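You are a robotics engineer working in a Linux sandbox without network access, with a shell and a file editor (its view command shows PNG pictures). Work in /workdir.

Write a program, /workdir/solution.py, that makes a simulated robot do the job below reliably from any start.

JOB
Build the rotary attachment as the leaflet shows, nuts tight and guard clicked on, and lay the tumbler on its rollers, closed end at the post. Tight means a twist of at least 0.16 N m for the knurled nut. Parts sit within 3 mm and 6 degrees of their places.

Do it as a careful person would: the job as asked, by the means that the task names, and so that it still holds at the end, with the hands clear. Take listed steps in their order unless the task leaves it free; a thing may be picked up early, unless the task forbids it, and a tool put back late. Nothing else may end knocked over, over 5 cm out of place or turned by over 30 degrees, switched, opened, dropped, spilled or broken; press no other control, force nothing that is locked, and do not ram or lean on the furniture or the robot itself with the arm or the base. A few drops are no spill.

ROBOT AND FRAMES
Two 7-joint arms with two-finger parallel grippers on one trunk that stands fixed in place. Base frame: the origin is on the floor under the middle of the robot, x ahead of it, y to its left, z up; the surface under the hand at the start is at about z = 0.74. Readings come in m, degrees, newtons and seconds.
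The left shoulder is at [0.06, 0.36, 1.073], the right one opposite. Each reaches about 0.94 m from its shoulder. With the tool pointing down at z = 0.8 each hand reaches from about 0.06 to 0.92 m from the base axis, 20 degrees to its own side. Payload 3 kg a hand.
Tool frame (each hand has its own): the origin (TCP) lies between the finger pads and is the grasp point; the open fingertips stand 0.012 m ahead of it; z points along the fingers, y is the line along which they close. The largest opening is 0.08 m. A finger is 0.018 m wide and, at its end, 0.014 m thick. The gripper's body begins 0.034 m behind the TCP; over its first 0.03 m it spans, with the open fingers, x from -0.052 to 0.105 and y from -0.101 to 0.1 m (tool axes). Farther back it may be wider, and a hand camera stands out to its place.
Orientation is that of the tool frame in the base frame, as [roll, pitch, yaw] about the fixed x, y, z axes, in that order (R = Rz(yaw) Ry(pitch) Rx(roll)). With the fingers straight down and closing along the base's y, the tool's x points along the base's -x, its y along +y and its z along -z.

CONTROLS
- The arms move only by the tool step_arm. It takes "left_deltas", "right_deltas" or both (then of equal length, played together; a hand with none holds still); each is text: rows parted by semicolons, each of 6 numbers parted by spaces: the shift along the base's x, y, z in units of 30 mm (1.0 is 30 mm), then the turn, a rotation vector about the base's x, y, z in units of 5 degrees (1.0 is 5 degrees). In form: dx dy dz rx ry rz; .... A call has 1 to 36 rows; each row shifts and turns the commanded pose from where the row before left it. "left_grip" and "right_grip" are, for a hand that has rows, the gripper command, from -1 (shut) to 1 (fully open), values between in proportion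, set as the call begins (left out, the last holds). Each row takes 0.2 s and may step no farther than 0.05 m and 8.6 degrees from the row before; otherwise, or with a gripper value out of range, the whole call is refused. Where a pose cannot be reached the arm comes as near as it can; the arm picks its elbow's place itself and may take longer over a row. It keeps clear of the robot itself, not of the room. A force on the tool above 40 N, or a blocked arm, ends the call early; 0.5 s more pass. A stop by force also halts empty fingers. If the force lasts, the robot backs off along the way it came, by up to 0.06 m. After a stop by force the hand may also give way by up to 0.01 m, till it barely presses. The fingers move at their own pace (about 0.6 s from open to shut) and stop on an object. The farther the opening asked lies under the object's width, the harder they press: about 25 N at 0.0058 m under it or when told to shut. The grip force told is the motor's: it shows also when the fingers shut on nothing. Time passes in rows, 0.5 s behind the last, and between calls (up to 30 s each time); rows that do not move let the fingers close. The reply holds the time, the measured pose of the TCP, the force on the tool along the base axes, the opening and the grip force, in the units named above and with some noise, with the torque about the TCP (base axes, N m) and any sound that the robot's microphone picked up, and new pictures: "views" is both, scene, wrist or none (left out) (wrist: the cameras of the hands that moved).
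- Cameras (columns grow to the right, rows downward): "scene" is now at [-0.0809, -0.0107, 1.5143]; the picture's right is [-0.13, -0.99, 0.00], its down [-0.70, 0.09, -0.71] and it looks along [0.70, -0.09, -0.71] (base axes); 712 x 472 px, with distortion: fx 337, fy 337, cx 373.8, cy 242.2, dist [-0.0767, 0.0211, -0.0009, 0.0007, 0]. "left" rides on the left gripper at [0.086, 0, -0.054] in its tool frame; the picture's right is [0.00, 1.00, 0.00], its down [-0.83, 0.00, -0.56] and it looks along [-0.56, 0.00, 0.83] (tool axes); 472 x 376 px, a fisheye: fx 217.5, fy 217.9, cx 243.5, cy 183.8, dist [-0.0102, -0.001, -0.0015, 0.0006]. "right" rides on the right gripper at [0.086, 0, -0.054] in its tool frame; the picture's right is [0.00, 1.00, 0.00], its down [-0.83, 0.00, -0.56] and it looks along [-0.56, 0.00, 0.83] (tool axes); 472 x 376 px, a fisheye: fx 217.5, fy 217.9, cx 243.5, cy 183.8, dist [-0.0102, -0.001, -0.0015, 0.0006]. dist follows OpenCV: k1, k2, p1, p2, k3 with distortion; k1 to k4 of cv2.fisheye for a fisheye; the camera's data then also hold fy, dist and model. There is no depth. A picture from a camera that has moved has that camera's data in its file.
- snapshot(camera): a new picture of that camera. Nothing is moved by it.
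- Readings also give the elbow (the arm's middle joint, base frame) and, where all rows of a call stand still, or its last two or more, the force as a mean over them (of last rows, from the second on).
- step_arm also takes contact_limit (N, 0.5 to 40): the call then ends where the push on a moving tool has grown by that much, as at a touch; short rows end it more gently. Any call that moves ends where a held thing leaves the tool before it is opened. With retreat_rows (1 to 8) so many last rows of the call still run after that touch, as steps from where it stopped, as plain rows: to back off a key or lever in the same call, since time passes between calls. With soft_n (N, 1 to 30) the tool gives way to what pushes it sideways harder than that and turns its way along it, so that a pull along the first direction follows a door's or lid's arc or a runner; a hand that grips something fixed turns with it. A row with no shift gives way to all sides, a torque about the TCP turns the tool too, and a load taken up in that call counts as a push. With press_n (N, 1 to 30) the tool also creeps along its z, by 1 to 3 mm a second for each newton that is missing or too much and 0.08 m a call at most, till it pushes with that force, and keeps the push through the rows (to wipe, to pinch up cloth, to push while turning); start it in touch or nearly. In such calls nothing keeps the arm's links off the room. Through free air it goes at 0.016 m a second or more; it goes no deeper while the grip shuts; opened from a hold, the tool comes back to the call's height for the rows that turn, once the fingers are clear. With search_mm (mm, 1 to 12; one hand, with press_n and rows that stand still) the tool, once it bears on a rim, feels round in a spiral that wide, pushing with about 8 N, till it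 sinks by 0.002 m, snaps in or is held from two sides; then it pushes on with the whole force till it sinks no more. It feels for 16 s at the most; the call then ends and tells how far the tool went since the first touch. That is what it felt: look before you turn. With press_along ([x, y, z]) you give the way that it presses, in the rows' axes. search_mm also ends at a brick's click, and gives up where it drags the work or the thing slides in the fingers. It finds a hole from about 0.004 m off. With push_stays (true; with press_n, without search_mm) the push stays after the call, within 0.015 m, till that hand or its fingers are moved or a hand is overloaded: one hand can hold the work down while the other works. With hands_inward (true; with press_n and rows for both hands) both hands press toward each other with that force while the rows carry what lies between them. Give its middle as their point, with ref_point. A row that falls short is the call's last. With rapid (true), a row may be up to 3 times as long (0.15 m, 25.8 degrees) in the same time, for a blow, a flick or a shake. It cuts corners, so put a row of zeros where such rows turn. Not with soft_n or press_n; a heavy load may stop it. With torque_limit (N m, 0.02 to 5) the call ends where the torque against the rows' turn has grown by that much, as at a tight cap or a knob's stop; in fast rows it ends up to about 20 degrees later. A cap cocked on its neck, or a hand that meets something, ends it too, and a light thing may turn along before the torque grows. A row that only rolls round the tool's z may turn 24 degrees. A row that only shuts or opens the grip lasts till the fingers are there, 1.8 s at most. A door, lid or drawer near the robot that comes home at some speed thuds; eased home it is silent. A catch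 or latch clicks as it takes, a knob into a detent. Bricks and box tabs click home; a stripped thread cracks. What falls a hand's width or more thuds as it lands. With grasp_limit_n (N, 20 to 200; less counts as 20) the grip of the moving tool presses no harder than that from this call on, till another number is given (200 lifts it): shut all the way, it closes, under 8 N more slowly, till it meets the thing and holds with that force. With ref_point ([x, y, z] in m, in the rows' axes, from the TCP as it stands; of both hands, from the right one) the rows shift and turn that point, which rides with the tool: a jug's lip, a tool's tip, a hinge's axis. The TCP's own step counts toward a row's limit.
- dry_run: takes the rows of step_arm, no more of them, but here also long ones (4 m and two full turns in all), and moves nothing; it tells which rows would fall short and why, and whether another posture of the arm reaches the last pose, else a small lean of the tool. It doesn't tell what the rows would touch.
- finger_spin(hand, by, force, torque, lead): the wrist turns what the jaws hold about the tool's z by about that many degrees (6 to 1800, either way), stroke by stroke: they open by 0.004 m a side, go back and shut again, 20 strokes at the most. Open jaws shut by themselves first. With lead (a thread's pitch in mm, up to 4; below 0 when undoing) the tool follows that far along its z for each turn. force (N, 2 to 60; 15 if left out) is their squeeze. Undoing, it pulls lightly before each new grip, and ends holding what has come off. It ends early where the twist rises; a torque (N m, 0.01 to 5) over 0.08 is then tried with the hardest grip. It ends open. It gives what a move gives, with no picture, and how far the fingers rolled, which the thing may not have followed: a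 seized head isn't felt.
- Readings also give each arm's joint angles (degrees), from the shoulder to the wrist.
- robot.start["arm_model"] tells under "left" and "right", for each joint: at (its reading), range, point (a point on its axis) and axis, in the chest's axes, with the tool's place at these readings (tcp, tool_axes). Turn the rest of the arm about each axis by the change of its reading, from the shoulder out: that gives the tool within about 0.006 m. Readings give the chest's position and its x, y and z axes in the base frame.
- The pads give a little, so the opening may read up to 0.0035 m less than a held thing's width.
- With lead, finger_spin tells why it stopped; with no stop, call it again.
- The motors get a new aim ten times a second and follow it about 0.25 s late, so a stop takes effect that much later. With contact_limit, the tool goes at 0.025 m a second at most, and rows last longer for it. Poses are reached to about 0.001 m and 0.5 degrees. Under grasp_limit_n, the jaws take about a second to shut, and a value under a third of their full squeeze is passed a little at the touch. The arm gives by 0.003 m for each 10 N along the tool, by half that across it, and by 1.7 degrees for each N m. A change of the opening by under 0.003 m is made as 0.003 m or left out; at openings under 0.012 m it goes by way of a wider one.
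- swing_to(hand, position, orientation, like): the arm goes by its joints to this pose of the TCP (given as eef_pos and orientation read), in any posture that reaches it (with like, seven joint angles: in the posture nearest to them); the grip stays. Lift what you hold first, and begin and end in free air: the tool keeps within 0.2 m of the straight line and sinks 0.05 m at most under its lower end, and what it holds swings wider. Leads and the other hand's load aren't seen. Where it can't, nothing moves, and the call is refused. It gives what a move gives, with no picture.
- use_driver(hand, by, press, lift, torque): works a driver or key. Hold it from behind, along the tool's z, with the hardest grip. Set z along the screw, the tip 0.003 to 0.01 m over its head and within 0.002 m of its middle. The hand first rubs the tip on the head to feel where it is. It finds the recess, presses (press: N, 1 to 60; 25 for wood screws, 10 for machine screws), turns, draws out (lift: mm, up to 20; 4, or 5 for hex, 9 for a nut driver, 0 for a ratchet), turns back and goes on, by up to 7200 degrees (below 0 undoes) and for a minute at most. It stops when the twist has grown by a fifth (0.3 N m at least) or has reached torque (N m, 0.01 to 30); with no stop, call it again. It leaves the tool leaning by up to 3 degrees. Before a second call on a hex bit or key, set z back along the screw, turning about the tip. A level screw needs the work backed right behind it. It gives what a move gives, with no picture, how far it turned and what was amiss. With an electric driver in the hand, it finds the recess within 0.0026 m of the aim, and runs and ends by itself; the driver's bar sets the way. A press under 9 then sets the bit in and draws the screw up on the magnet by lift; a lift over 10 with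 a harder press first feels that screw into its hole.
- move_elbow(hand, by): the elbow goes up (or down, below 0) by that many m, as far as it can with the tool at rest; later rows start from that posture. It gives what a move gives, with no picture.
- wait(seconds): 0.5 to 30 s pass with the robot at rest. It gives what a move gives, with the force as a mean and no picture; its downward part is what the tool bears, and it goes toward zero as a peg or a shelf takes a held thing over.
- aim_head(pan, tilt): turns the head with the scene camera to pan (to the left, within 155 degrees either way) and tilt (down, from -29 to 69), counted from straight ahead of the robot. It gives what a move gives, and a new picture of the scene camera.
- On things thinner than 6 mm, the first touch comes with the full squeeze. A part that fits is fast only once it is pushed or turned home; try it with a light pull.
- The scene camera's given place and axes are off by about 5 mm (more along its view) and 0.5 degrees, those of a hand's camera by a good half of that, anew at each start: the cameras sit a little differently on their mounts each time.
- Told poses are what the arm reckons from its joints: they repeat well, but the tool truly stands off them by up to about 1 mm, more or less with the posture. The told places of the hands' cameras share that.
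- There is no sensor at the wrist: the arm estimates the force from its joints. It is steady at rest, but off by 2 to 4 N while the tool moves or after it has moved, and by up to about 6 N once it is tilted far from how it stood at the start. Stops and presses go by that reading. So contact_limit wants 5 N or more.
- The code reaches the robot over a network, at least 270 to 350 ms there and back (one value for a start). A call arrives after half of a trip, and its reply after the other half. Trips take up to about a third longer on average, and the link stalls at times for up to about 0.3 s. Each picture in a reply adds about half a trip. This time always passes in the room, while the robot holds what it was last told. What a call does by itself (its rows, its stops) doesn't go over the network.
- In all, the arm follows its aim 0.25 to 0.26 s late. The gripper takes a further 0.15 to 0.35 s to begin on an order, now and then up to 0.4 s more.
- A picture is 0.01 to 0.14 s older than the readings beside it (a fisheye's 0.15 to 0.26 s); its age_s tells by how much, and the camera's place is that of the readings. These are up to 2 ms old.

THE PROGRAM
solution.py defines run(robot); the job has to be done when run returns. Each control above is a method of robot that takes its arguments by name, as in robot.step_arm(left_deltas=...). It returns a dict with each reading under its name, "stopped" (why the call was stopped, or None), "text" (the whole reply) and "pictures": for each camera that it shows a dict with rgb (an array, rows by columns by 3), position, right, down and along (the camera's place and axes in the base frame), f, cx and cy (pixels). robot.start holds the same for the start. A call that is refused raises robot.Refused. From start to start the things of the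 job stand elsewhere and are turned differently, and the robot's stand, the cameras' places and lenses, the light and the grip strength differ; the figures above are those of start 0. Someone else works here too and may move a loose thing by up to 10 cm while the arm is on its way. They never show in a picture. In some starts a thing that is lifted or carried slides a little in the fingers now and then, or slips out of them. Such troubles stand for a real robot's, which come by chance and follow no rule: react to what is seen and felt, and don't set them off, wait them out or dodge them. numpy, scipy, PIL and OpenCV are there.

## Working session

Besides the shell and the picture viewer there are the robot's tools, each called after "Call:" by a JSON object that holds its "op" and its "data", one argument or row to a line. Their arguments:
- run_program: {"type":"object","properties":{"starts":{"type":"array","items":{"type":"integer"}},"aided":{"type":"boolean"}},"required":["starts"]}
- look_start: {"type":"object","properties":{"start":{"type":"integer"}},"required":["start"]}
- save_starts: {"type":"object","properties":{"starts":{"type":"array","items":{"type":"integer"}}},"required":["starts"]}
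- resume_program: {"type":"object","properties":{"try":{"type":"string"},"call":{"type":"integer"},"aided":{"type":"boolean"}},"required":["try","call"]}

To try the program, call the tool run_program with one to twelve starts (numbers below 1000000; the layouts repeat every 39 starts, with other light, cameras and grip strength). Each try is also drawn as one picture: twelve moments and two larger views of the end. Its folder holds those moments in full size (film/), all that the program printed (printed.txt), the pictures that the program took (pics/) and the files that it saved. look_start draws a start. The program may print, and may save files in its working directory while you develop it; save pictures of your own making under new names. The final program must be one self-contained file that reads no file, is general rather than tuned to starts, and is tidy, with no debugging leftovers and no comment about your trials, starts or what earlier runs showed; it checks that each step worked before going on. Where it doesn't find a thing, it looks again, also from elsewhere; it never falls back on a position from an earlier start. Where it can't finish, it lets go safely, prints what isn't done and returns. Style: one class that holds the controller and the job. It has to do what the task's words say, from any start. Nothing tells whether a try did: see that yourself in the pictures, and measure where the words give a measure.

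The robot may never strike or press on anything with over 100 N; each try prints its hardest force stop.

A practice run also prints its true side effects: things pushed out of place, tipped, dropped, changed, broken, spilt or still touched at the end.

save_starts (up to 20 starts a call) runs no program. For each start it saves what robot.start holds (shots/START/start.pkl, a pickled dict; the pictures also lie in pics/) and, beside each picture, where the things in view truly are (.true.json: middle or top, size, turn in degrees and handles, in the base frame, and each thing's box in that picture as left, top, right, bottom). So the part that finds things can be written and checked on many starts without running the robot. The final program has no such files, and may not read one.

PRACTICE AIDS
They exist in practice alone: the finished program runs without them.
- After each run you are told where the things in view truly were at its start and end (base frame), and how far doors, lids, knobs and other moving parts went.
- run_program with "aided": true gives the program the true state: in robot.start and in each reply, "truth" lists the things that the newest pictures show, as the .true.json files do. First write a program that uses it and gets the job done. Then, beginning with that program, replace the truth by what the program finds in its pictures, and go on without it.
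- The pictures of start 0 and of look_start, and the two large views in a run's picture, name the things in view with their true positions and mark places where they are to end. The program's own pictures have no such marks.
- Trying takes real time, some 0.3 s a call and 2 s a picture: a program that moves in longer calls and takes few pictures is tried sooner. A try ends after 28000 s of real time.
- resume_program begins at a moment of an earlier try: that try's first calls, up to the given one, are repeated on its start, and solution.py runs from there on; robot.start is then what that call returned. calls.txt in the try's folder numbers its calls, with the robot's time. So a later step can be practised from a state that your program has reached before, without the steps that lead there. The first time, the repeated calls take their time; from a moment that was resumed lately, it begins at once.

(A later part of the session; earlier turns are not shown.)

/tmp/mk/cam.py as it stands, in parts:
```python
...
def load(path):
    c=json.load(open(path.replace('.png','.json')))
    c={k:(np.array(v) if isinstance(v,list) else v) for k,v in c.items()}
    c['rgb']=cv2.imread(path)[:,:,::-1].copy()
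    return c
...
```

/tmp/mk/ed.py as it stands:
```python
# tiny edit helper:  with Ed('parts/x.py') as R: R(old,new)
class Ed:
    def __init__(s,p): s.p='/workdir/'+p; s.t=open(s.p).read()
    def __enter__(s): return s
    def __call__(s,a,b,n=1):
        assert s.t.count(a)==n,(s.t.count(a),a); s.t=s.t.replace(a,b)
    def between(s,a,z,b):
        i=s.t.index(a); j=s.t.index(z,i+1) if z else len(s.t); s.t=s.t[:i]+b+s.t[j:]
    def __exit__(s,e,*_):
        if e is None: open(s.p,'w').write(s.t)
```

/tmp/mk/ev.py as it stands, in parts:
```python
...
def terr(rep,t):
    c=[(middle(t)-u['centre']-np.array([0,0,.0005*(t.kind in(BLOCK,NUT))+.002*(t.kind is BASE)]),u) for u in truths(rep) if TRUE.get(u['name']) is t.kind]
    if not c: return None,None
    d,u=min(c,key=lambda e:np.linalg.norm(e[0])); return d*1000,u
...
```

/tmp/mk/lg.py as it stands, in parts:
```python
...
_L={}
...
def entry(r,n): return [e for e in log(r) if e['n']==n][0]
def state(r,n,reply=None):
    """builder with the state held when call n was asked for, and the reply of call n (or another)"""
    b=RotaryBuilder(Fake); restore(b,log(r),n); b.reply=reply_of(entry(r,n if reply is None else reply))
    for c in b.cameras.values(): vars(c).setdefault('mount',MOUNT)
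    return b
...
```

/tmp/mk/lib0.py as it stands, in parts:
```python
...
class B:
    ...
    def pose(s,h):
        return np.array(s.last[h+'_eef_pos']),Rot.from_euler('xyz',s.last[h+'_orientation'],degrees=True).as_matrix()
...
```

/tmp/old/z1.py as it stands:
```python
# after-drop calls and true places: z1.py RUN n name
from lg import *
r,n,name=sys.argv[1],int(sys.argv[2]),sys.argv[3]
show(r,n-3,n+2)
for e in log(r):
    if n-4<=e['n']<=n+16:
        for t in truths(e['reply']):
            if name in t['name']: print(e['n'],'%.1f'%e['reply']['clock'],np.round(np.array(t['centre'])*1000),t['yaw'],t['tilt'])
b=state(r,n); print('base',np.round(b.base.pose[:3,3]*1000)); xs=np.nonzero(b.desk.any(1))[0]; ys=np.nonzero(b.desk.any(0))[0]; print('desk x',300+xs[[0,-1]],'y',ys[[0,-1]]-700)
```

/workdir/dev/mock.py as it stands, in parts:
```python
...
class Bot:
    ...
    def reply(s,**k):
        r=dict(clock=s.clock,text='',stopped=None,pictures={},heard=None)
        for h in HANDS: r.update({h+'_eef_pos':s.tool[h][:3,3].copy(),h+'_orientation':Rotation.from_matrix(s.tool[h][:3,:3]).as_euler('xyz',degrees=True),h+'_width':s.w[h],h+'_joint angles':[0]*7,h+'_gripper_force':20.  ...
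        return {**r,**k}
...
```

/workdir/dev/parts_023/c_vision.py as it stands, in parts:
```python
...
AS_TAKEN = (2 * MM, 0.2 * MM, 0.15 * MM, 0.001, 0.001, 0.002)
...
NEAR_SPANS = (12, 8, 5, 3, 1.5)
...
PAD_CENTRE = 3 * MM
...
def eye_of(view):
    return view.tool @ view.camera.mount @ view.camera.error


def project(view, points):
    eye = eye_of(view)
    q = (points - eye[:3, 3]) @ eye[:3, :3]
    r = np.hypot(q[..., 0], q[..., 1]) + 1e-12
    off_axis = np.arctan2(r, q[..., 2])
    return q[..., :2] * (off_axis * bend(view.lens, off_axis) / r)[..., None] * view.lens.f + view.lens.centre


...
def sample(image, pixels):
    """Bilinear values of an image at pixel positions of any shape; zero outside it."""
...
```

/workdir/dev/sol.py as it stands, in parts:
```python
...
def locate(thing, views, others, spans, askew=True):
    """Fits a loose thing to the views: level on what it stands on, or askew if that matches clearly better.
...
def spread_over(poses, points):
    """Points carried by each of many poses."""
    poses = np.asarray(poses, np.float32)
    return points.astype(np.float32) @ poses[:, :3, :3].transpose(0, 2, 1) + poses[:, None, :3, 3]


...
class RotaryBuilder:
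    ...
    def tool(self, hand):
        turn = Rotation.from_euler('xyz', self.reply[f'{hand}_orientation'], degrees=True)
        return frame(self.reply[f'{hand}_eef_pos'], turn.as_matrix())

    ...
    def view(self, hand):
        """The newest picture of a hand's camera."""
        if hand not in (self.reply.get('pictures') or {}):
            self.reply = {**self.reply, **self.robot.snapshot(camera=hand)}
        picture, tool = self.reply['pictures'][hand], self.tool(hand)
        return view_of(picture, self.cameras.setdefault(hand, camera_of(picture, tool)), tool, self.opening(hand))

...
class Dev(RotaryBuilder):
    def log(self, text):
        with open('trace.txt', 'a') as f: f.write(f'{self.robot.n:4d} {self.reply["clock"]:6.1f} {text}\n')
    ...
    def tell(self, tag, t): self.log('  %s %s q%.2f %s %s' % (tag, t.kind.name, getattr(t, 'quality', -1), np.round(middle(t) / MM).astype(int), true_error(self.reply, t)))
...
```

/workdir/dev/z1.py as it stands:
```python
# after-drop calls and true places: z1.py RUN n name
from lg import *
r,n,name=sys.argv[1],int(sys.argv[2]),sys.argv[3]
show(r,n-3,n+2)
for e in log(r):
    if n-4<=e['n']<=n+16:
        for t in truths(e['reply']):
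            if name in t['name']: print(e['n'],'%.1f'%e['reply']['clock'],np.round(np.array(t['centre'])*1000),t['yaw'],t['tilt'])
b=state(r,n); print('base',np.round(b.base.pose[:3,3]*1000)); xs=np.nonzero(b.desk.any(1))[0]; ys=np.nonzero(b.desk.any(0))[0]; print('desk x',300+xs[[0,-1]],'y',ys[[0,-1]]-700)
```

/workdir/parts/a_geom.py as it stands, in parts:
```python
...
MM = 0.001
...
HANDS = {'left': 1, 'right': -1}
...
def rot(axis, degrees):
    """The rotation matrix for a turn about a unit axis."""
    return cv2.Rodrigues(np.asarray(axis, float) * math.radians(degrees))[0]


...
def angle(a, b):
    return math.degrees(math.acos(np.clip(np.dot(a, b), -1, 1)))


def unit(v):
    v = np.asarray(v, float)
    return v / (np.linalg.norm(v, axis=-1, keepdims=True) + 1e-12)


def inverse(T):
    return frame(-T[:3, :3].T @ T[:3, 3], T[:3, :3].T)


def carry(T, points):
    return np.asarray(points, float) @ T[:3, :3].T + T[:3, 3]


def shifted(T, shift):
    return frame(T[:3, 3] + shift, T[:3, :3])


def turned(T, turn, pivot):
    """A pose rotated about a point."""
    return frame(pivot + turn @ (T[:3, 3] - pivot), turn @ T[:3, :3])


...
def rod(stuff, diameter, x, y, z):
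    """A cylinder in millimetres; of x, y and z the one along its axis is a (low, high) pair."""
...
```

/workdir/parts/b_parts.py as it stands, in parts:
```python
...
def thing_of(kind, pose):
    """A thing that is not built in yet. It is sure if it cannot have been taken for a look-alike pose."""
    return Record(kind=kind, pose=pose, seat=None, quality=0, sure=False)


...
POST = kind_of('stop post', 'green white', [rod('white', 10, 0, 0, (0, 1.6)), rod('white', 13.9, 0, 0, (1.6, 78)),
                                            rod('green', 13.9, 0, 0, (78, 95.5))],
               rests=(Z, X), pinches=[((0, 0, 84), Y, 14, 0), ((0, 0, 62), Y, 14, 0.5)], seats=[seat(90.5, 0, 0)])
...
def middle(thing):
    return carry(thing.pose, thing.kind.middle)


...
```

```bash
cd /workdir/dev && export OMP_NUM_THREADS=1; python - <<'E'
from ed import Ed
with Ed('parts/b_parts.py') as R:
    R("""[rod('white', 10, 0, 0, (0, 1.6)), rod('white', 13.9, 0, 0, (1.6, 78)),
                                            rod('green', 13.9, 0, 0, (78, 95.5))],""","""[rod('white', 13.6, 0, 0, (0, 76.4)), rod('green', 13.6, 0, 0, (76.4, 94.6))],""")
with Ed('parts/c_vision.py') as R:
    R('''def pinched(thing, taken, view, others):
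''','''def dangle(pose, axes, pads, view):
    """How far the post has swung (degrees) and slid (m) in the pads, by its foot and the rim of its cap: its flanks hardly tell."""
    ways = np.array(list(itertools.product(np.arange(-25, 25.1, 0.25), np.arange(-3, 15, 0.5) * MM)))
    poses = np.array([shifted(turned(pose, rot(axes[:, 1], turn), pads), -down * axes[:, 2]) for turn, down in ways])
    facing = unit(carry(inverse(pose), eye_of(view)[:3, 3]) * [1, 1, 0])

    def along(picture, heights):
        points = np.array([6.8 * rot(Z, side) @ facing + height * Z for height in heights for side in (-35, 0, 35)]) * MM
        return sample(picture, project(view, spread_over(poses, points))).reshape(len(poses), -1, 3).mean(2)

    cap = np.diff(along(np.clip(-view.tone[0], -0.1, 0.6), (75.4, 77.4)))[:, 0]
    shade = along(view.shade.mean(2), (-6, -2.5, 2.5, *range(6, 50, 3)))
    foot = 2 * np.sort(shade[:, 2:])[:, :3].mean(1) + shade[:, 2] - 2 * shade[:, 1] - shade[:, 0]
    return ways[np.argmax(4 * cap + np.clip(foot, 0.1, None) - 0.004 * np.abs(ways[:, 0]))]


def pinched(thing, taken, view, others):
''')
    R('''    kind = Record(shape=thing.kind.shape, middle=carry(inverse(taken), PAD_CENTRE * Z))
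''','''    if thing.kind is POST:
        ways = [(np.array(AS_TAKEN) / 50, 0, *dangle(view.tool @ taken, axes, pads, view))]
    kind = Record(shape=thing.kind.shape, middle=carry(inverse(taken), PAD_CENTRE * Z))
''')
E
cd .. && ./build.sh && cd dev && cat > ev9.py <<'E'
from ev import *
import ev8,ev6
E=[]
for c in ev8.C:
    if c.t.kind is POST and c.u['tilt']==0:
        t=thing_of(POST,c.t.pose); locate(t,[c.v],c.o,NEAR_SPANS); f=unit((eye_of(c.v)[:3,3]-middle(t))*[1,1,0]); E.append([(carry(t.pose,.048*Z)-c.u['centre'])@f*1e3,t.quality])
E=np.array(E); print('hover toward camera %.2f sd %.2f; q min %.2f mean %.2f'%(E[:,0].mean(),E[:,0].std(),E[:,1].min(),E[:,1].mean()))
out=[]
for c in ev6.C:
    t=c.t; ax=c.v.tool[:3,:3]@t.axes; taken=shifted(t.taken,t.axes[:,0]*1.5*MM); t0=time.time()
    g=pinched(t,taken,c.v,c.o); turn,down=dangle(c.v.tool@taken,ax,carry(c.v.tool,PAD_CENTRE*Z),c.v)
    foot=(g.pose[:3,3]-(np.array(c.u['centre'])-.048*Z))@ax*1e3
    out.append('%s t%d: %5.1f d%4.1f q%.2f tilt%4.1f foot%5.1f'%(c.r[-3:],c.u['tilt'],turn,down*1e3,g.quality,angle(g.pose[:3,2],Z),foot[0]))
for i in range(0,len(out),3): print(' | '.join(out[i:i+3]))
print(time.time()-t0)
E
python ev9.py
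```

```text
hover toward camera 0.99 sd 1.21; q min 0.41 mean 0.78
rt1 t0:   0.5 d-0.5 q0.60 tilt 0.4 foot -0.4 | t16 t1:  -0.2 d-0.5 q0.58 tilt 0.4 foot  0.1 | 100 t0:   0.8 d-0.5 q0.71 tilt 0.5 foot -0.9
100 t0:   0.5 d-0.5 q0.65 tilt 0.3 foot -1.2 | 105 t2:  -0.5 d 0.0 q0.53 tilt 0.3 foot -0.0 | 105 t2:  -0.8 d 0.0 q0.46 tilt 0.5 foot  0.1
106 t0:   0.8 d-1.0 q0.64 tilt 0.6 foot -1.1 | 106 t0:   0.5 d-0.5 q0.57 tilt 0.4 foot -0.4 | 112 t0:   0.5 d-0.5 q0.63 tilt 0.4 foot -1.2
112 t0:   0.5 d-0.5 q0.49 tilt 0.6 foot -0.8 | 115 t0:   0.5 d-0.5 q0.67 tilt 0.3 foot -1.4 | 115 t0:   0.5 d-0.5 q0.58 tilt 0.5 foot -1.3
t81 t0:   0.5 d-1.0 q0.65 tilt 0.6 foot -1.1 | t81 t0:   0.2 d-1.0 q0.57 tilt 0.4 foot -0.5 | t85 t0:   0.5 d 0.0 q0.67 tilt 0.7 foot -1.7
t85 t0:   0.2 d 0.0 q0.69 tilt 0.5 foot -1.6 | t86 t2:  -0.2 d 0.5 q0.61 tilt 0.3 foot -0.3 | t86 t2:  -0.5 d 0.5 q0.56 tilt 0.5 foot  0.2
t92 t0:   0.5 d 0.0 q0.60 tilt 0.5 foot -1.4 | t92 t0:   0.5 d 0.0 q0.52 tilt 0.6 foot -1.3 | t93 t0:   1.0 d 0.0 q0.56 tilt 1.0 foot -1.4
t93 t0:   1.0 d 0.0 q0.50 tilt 1.1 foot -1.7 | 120 t0:   0.8 d-0.5 q0.64 tilt 0.7 foot -2.0 | 120 t0:   0.8 d-0.5 q0.62 tilt 0.7 foot -1.9
124 t0:   0.2 d-0.5 q0.61 tilt 0.3 foot -1.2 | 124 t0:   0.2 d-0.5 q0.56 tilt 0.3 foot -1.6 | 125 t1:   1.0 d-1.0 q0.60 tilt 1.0 foot -1.2
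125 t0:   0.5 d-1.0 q0.55 tilt 0.5 foot  0.3 | 131 t1:   2.2 d-3.0 q0.54 tilt 2.4 foot -0.1 | 131 t12:   2.2 d-3.0 q0.47 tilt 9.2 foot  9.1
132 t0:   0.8 d 0.0 q0.69 tilt 0.7 foot -1.3 | 132 t0:   0.5 d 0.0 q0.59 tilt 0.7 foot -1.2 | 142 t0:   1.0 d-0.5 q0.68 tilt 1.0 foot -1.7
142 t0:   0.8 d-0.5 q0.67 tilt 0.8 foot -0.7 | 149 t0:   0.8 d-1.5 q0.66 tilt 0.9 foot -1.8 | 149 t0:   0.2 d-1.5 q0.55 tilt 0.4 foot -0.5
154 t1:  13.0 d 0.0 q0.37 tilt13.2 foot  0.4 | 154 t0:  14.5 d 1.0 q0.34 tilt14.3 foot  0.8 | 154 t0:   1.8 d-1.0 q0.40 tilt 1.6 foot  0.0
154 t1:   0.2 d-0.5 q0.67 tilt 0.3 foot -1.4 | 154 t1:   0.2 d-0.5 q0.62 tilt 0.3 foot -1.6 | 155 t0:   1.0 d 0.0 q0.63 tilt 1.1 foot -2.1
155 t0:   0.8 d 0.0 q0.59 tilt 0.9 foot -1.6 | 160 t0:   0.8 d-0.5 q0.67 tilt 1.1 foot -1.6 | 160 t0:   0.8 d-0.5 q0.65 tilt 0.6 foot -1.0
161 t1:   1.5 d-0.5 q0.59 tilt 1.8 foot -2.7 | 161 t0:   1.0 d-0.5 q0.50 tilt 0.9 foot -1.3 | 162 t1:   0.5 d-0.5 q0.50 tilt 0.4 foot -1.2
162 t1:   0.2 d-0.5 q0.51 tilt 0.3 foot -1.5 | 163 t0:   1.5 d-1.5 q0.68 tilt 1.6 foot -0.9 | 163 t1:   1.5 d-1.5 q0.60 tilt 0.3 foot  0.9
164 t0:   0.8 d 0.0 q0.62 tilt 0.5 foot -1.2 | 164 t0:   0.5 d 0.0 q0.61 tilt 0.5 foot -1.5 | 165 t6:  -5.2 d-1.5 q0.57 tilt 5.1 foot  3.2
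165 t6:  -5.5 d-1.5 q0.49 tilt 5.3 foot  3.5 | 166 t0:   1.0 d-1.0 q0.63 tilt 1.2 foot -2.3 | 166 t0:   0.8 d-1.0 q0.54 tilt 1.0 foot -1.8
169 t0:   1.2 d-0.5 q0.54 tilt 1.4 foot -1.0 | 169 t0:   1.0 d-0.5 q0.46 tilt 1.0 foot -0.9 | 170 t0:  14.2 d 3.0 q0.38 tilt14.1 foot  1.8
170 t0:   5.0 d 1.5 q0.44 tilt 4.9 foot  0.7 | 170 t0:   0.8 d 1.0 q0.41 tilt 0.9 foot -0.4 | 170 t0:   3.2 d 1.5 q0.47 tilt 3.4 foot -0.9
171 t0:   1.2 d 0.0 q0.62 tilt 1.3 foot -0.5 | 171 t0:   6.2 d-0.5 q0.57 tilt 6.3 foot -8.8
0.28347134590148926
```

```bash
cd /workdir/dev && export OMP_NUM_THREADS=1; cat > z8.py <<'E'
from ev import *
B=pickle.load(open('/tmp/ev3_new.pkl','rb')); acc={}; base=[]
for r in sorted({k[0] for k in B}):
    for (rr,n),v in B.items():
        if rr==r and v[2]<4:
            p=entry(r,n)['reply']; pic=[x for h,x in p['pictures'].items() if h in HANDS][0]; f=-unit(np.array(pic['along'])*[1,1,0]); acc.setdefault(v[0],[]).append(v[5]@f)
    for e in log(r)[:-1]:
        if e['stack'].endswith('insert>travel') and e['reply']['pictures']:
            b=state(r,e['n']+1,e['n']); d,u=terr(b.reply,b.base); pic=[x for h,x in b.reply['pictures'].items() if h in HANDS][0]
            if u: base.append(d@-unit(np.array(pic['along'])*[1,1,0]))
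    __import__('lg')._L.clear()
acc['base']=base
for k,v in acc.items(): print(k,len(v),'toward camera %.2f sd %.2f'%(np.mean(v),np.std(v)))
E
python z8.py
```

```text
block 87 toward camera 0.61 sd 0.81
tumbler 29 toward camera 0.98 sd 1.17
post 24 toward camera 1.38 sd 1.06
motor 26 toward camera 0.79 sd 0.76
roller 44 toward camera 0.63 sd 1.22
bar 48 toward camera 0.52 sd 0.81
nut 35 toward camera 0.84 sd 0.66
guard 43 toward camera 0.58 sd 0.73
base 261 toward camera 0.78 sd 0.83
```

```bash
cd /workdir/dev && export OMP_NUM_THREADS=1; python z1.py 022_start131 366 post | cut -c1-170 | head -16; cat s1.py | head -30
```

```text
363 954.7 l take>take>travel 8 [-168.9  106.4    7.8    0.3   -0.    14.9] {'left_grip': -0.4, 'views': 'wrist'} -> [622.5 347.3 881.3] F [-0.6, -0.7, 1.5] w24.4  
364 956.1 l take>take>home_in 2 [  1.8  -3.3 -26.1   0.1   0.2   0.1] {} -> [624.3 343.7 855.5] F [-0.7, 0.0, 2.3] w24.4  
365 958.7 l take>take>move 8 [  0.    0.  -34.9  -0.    0.   -0.1] {'contact_limit': 9} -> [625.  343.6 820.2] F [-1.3, -1.1, 4.3] w24.4  
366 959.9 l take>take>grip 1 [0. 0. 0. 0. 0. 0.] {'left_grip': -1.0} -> [624.9 343.7 820.3] F [-1.5, -1.0, 4.3] w13.4  
367 964.1 l mount>insert>travel 17 [ 147.8 -272.5   87.3   -0.5   -0.4   38.2] {'views': 'wrist'} -> [772.3  71.4 907.2] F [-0.5, 1.4, 3.6] w13.4  
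368 974.4 l mount>insert>travel 7 [ -1.3   1.4 -26.6  -6.8  -9.3   0.7] {'views': 'wrist'} -> [770.8  73.4 880.7] F [-0.5, 0.3, 1.9] w13.4  
362 951.6 [624. 346. 788.] 30.0 0
363 954.7 [624. 346. 788.] 30.0 0
364 956.1 [624. 346. 788.] 30.0 0
365 958.7 [624. 346. 788.] 30.0 0
366 959.9 [624. 346. 788.] 30.0 0
367 964.1 [770.  72. 875.] 68.0 1
368 974.4 [774.  70. 849.] 68.0 12
369 984.2 [772.  72. 831.] 67.0 9
370 985.9 [773.  72. 824.] 67.0 8
371 991.4 [773.  72. 824.] 67.0 9
from lg import *
import sol,io
for r in sys.argv[1:]:
    L=log(r); ns=[int(l.split()[0]) for l in open(folder(r)+'/trace.txt') if 'slipped out' in l]
    for n in ns:
        while not sol._U(io.BytesIO(entry(r,n-1)['state'])).load()['held'] is None and entry(r,n-1)['reply'][('left' if 'left_deltas' in entry(r,n-1)['kw'] else 'right')+'_width']<.006: n-=1
        e=entry(r,n); S=sol._U(io.BytesIO(e['state'])).load(); t=S['held']; k=e['kw']; h='left' if 'left_deltas' in k else 'right'; p=e['reply']
        g=max(x['n'] for x in L if x['n']<n and x['stack'].endswith('take>grip')); pg=entry(r,g)['reply']
        rows=np.array([[float(v) for v in w.split()] for w in k[h+'_deltas'].split(';')]); m=re.search(r'row (\d+)',p['stopped'] or ''); i=int(m.group(1)) if m else -1
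        G=inverse(t.in_hand)
        print(r[4:],n,t.kind.name.split()[-1],'grip@%d F%.0f w%.1f'%(g,pg[h+'_gripper_force'],pg[h+'_width']*1e3),'tcp in thing',np.round(G[:3,3]*1e3),'along',G[:3,2].round(1),'| row %d/%d'%(i,len(rows)),'dt %.1f'%(p['clock']-pg['clock']),'from',np.round(np.array(pg[h+'_eef_pos'])*1e3),'at',np.round(np.array(p[h+'_eef_pos'])*1e3),p.get('heard'),(p['stopped'] or '')[30:60])
```

```bash
cd /workdir/dev && export OMP_NUM_THREADS=1; python - <<'E'
from ed import Ed
with Ed('parts/c_vision.py') as R:
    R.between("def dangle(","def pinched(",'''def dangle(pose, axes, pads, view):
    """How far the post has swung (degrees) and slid (m) in the pads, by its foot and the rim of its cap: its flanks hardly tell."""
    ways = np.array(list(itertools.product(np.arange(-20, 20.1, 0.25), np.arange(-8, 15, 0.5) * MM)))
    poses = np.array([shifted(turned(pose, rot(axes[:, 1], turn), pads), -down * axes[:, 2]) for turn, down in ways])
    facing = unit(carry(inverse(pose), eye_of(view)[:3, 3]) * [1, 1, 0])

    def steps(picture, heights, gap):
        points = np.array([[[6.8 * rot(Z, side) @ facing + (height + end) * Z for end in (-gap, gap)] for side in (-40, 0, 40)]
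                           for height in heights])
        values = sample(picture, project(view, spread_over(poses, points.reshape(-1, 3) * MM)))
        return np.diff(values.reshape(len(poses), len(heights), 3, 2, -1), axis=3)[:, :, :, 0]

    cap = steps(np.clip(-view.tone[0], -0.1, 0.6), [76.4], 1).mean((1, 2, 3))
    jumps = np.linalg.norm(steps(view.shade, (0, 7, 11, 15, 19), 2), axis=-1).mean(2)
    foot = np.maximum(0, jumps[:, 0] - jumps[:, 1:].max(1))
    return ways[np.argmax(4 * cap + foot / (foot + 0.1) - 0.1 * np.log1p(np.abs(ways[:, 0]) ** 2 / 9))]


''')
E
cd .. && ./build.sh && cd dev && python ev9.py
```

```text
hover toward camera 0.99 sd 1.21; q min 0.41 mean 0.78
rt1 t0:   0.8 d-0.5 q0.60 tilt 0.7 foot -0.8 | t16 t1:  -0.2 d-0.5 q0.58 tilt 0.4 foot  0.1 | 100 t0:   1.0 d-0.5 q0.72 tilt 0.8 foot -1.3
100 t0:   0.8 d-0.5 q0.66 tilt 0.5 foot -1.6 | 105 t2:  -0.2 d 0.0 q0.54 tilt 0.1 foot -0.4 | 105 t2:  -0.5 d 0.0 q0.47 tilt 0.2 foot -0.2
106 t0:   0.5 d-1.0 q0.63 tilt 0.4 foot -0.7 | 106 t0:   0.8 d-1.0 q0.61 tilt 0.6 foot -0.7 | 112 t0:   0.5 d-0.5 q0.63 tilt 0.4 foot -1.2
112 t0:   0.5 d-0.5 q0.49 tilt 0.6 foot -0.8 | 115 t0:   0.2 d-0.5 q0.66 tilt 0.2 foot -1.0 | 115 t0:   0.5 d-0.5 q0.58 tilt 0.5 foot -1.3
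t81 t0:   0.5 d-1.0 q0.65 tilt 0.6 foot -1.1 | t81 t0:   0.2 d-1.0 q0.57 tilt 0.4 foot -0.5 | t85 t0:   0.5 d 0.0 q0.67 tilt 0.7 foot -1.7
t85 t0:   0.5 d 0.0 q0.70 tilt 0.7 foot -1.9 | t86 t2:  -0.5 d 0.5 q0.60 tilt 0.5 foot  0.1 | t86 t2:  -0.5 d 0.5 q0.56 tilt 0.5 foot  0.2
t92 t0:   0.5 d 0.0 q0.60 tilt 0.5 foot -1.4 | t92 t0:   0.5 d 0.0 q0.52 tilt 0.6 foot -1.3 | t93 t0:   1.0 d 0.0 q0.56 tilt 1.0 foot -1.4
t93 t0:   0.5 d 0.0 q0.49 tilt 0.6 foot -1.0 | 120 t0:   0.8 d-0.5 q0.64 tilt 0.7 foot -2.0 | 120 t0:   0.8 d-0.5 q0.62 tilt 0.7 foot -1.9
124 t0:   0.2 d-0.5 q0.61 tilt 0.3 foot -1.2 | 124 t0:   0.2 d-0.5 q0.56 tilt 0.3 foot -1.6 | 125 t1:   0.8 d-1.0 q0.60 tilt 0.8 foot -0.8
125 t0:   0.8 d-1.0 q0.56 tilt 0.8 foot -0.1 | 131 t1:   2.0 d-3.0 q0.54 tilt 2.1 foot  0.3 | 131 t12:   2.0 d-3.0 q0.47 tilt 9.4 foot  9.4
132 t0:   0.8 d 0.0 q0.69 tilt 0.7 foot -1.3 | 132 t0:   0.5 d 0.0 q0.59 tilt 0.7 foot -1.2 | 142 t0:   1.0 d-0.5 q0.68 tilt 1.0 foot -1.7
142 t0:   0.8 d-0.5 q0.67 tilt 0.8 foot -0.7 | 149 t0:   0.8 d-1.5 q0.66 tilt 0.9 foot -1.8 | 149 t0:   0.5 d-1.5 q0.56 tilt 0.6 foot -0.8
154 t1:   0.8 d-1.0 q0.48 tilt 1.0 foot -0.1 | 154 t0:   0.8 d-1.0 q0.40 tilt 0.6 foot -0.1 | 154 t0:   0.2 d-1.5 q0.37 tilt 0.1 foot  0.2
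154 t1:   0.2 d-0.5 q0.67 tilt 0.3 foot -1.4 | 154 t1:   0.2 d-0.5 q0.62 tilt 0.3 foot -1.6 | 155 t0:   0.8 d 0.0 q0.63 tilt 0.9 foot -1.7
155 t0:   0.8 d 0.0 q0.59 tilt 0.9 foot -1.6 | 160 t0:   0.8 d-0.5 q0.67 tilt 1.1 foot -1.6 | 160 t0:   0.8 d-0.5 q0.65 tilt 0.6 foot -1.0
161 t1:   1.2 d-0.5 q0.58 tilt 1.6 foot -2.3 | 161 t0:   1.0 d-0.5 q0.50 tilt 0.9 foot -1.3 | 162 t1:   0.2 d-0.5 q0.50 tilt 0.2 foot -0.8
162 t1:   0.5 d-1.0 q0.49 tilt 0.5 foot -1.9 | 163 t0:   1.5 d-1.5 q0.68 tilt 1.6 foot -0.9 | 163 t1:   1.5 d-1.5 q0.60 tilt 0.3 foot  0.9
164 t0:   0.5 d 0.0 q0.61 tilt 0.2 foot -0.8 | 164 t0:   0.5 d 0.0 q0.61 tilt 0.5 foot -1.5 | 165 t6:  -5.0 d-1.5 q0.58 tilt 4.8 foot  2.9
165 t6:  -5.0 d-1.5 q0.50 tilt 4.8 foot  2.8 | 166 t0:   1.0 d-1.0 q0.63 tilt 1.2 foot -2.3 | 166 t0:   1.0 d-1.0 q0.55 tilt 1.2 foot -2.1
169 t0:   1.0 d-0.5 q0.53 tilt 1.1 foot -0.6 | 169 t0:   1.0 d-0.5 q0.46 tilt 1.0 foot -0.9 | 170 t0:   2.5 d 1.0 q0.43 tilt 2.3 foot  0.7
170 t0:   2.0 d 1.0 q0.48 tilt 1.9 foot  0.8 | 170 t0:   1.0 d 1.0 q0.41 tilt 1.1 foot -0.4 | 170 t0:   1.0 d 1.0 q0.39 tilt 1.1 foot -0.7
171 t0:   1.2 d 0.0 q0.62 tilt 1.3 foot -0.5 | 171 t0:   1.2 d-0.5 q0.56 tilt 1.3 foot -1.5
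0.32794189453125
```

```bash
cd /workdir && ls && wc -l parts/* && cat build.sh
```

```text
build.sh
dev
parts
pics
runs
shots
solution.py
src
start0
   200 parts/a_geom.py
   137 parts/b_parts.py
   449 parts/c_vision.py
   520 parts/d_plan.py
   630 parts/e_job.py
   343 parts/f_job.py
  2279 total
#!/bin/sh
# ./build.sh            -> dev/sol.py (with dev layer)
# ./build.sh go [extra] -> also solution.py with dev layer (+ extra line);  ./build.sh final -> clean solution.py
cd /workdir && cat parts/[a-y]_*.py dev/z_dev.py > dev/sol.py
if [ "$1" = "go" ]; then cp dev/sol.py solution.py; echo "$2" >> solution.py; fi
if [ "$1" = "final" ]; then cat parts/[a-y]_*.py > solution.py; fi
Run 018 (aided 1,7,8,15,16,37): 1,16 ok. Found: neighbour's grey parts beyond yellow tape missed by carve; nut stroke pivot drift drags base; sight_base fallback weak; tumbler q low (mirror/table edges); false 5deg slide on end-on block; far blocks need rough grasps; rollers in 37 need closing tilt. dev/v9.py = height map picture, v10.py stroke misses
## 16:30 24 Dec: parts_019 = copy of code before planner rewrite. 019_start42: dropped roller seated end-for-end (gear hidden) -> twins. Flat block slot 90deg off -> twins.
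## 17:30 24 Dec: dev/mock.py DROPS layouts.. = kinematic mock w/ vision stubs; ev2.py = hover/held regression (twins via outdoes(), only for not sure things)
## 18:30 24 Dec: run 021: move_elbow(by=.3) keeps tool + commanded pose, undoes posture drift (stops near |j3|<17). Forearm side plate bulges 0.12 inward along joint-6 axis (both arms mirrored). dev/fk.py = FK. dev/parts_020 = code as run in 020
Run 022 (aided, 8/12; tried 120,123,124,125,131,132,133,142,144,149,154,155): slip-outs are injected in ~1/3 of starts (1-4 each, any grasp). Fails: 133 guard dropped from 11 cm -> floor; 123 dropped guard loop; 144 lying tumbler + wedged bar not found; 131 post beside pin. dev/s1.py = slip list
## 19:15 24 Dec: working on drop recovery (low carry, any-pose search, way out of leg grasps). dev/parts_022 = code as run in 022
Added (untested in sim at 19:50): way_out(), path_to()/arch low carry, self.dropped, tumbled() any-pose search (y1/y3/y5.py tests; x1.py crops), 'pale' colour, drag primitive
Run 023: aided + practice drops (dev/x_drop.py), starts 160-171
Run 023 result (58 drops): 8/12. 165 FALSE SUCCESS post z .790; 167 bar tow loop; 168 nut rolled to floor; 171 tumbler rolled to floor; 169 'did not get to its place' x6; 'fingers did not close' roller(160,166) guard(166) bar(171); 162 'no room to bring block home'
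```

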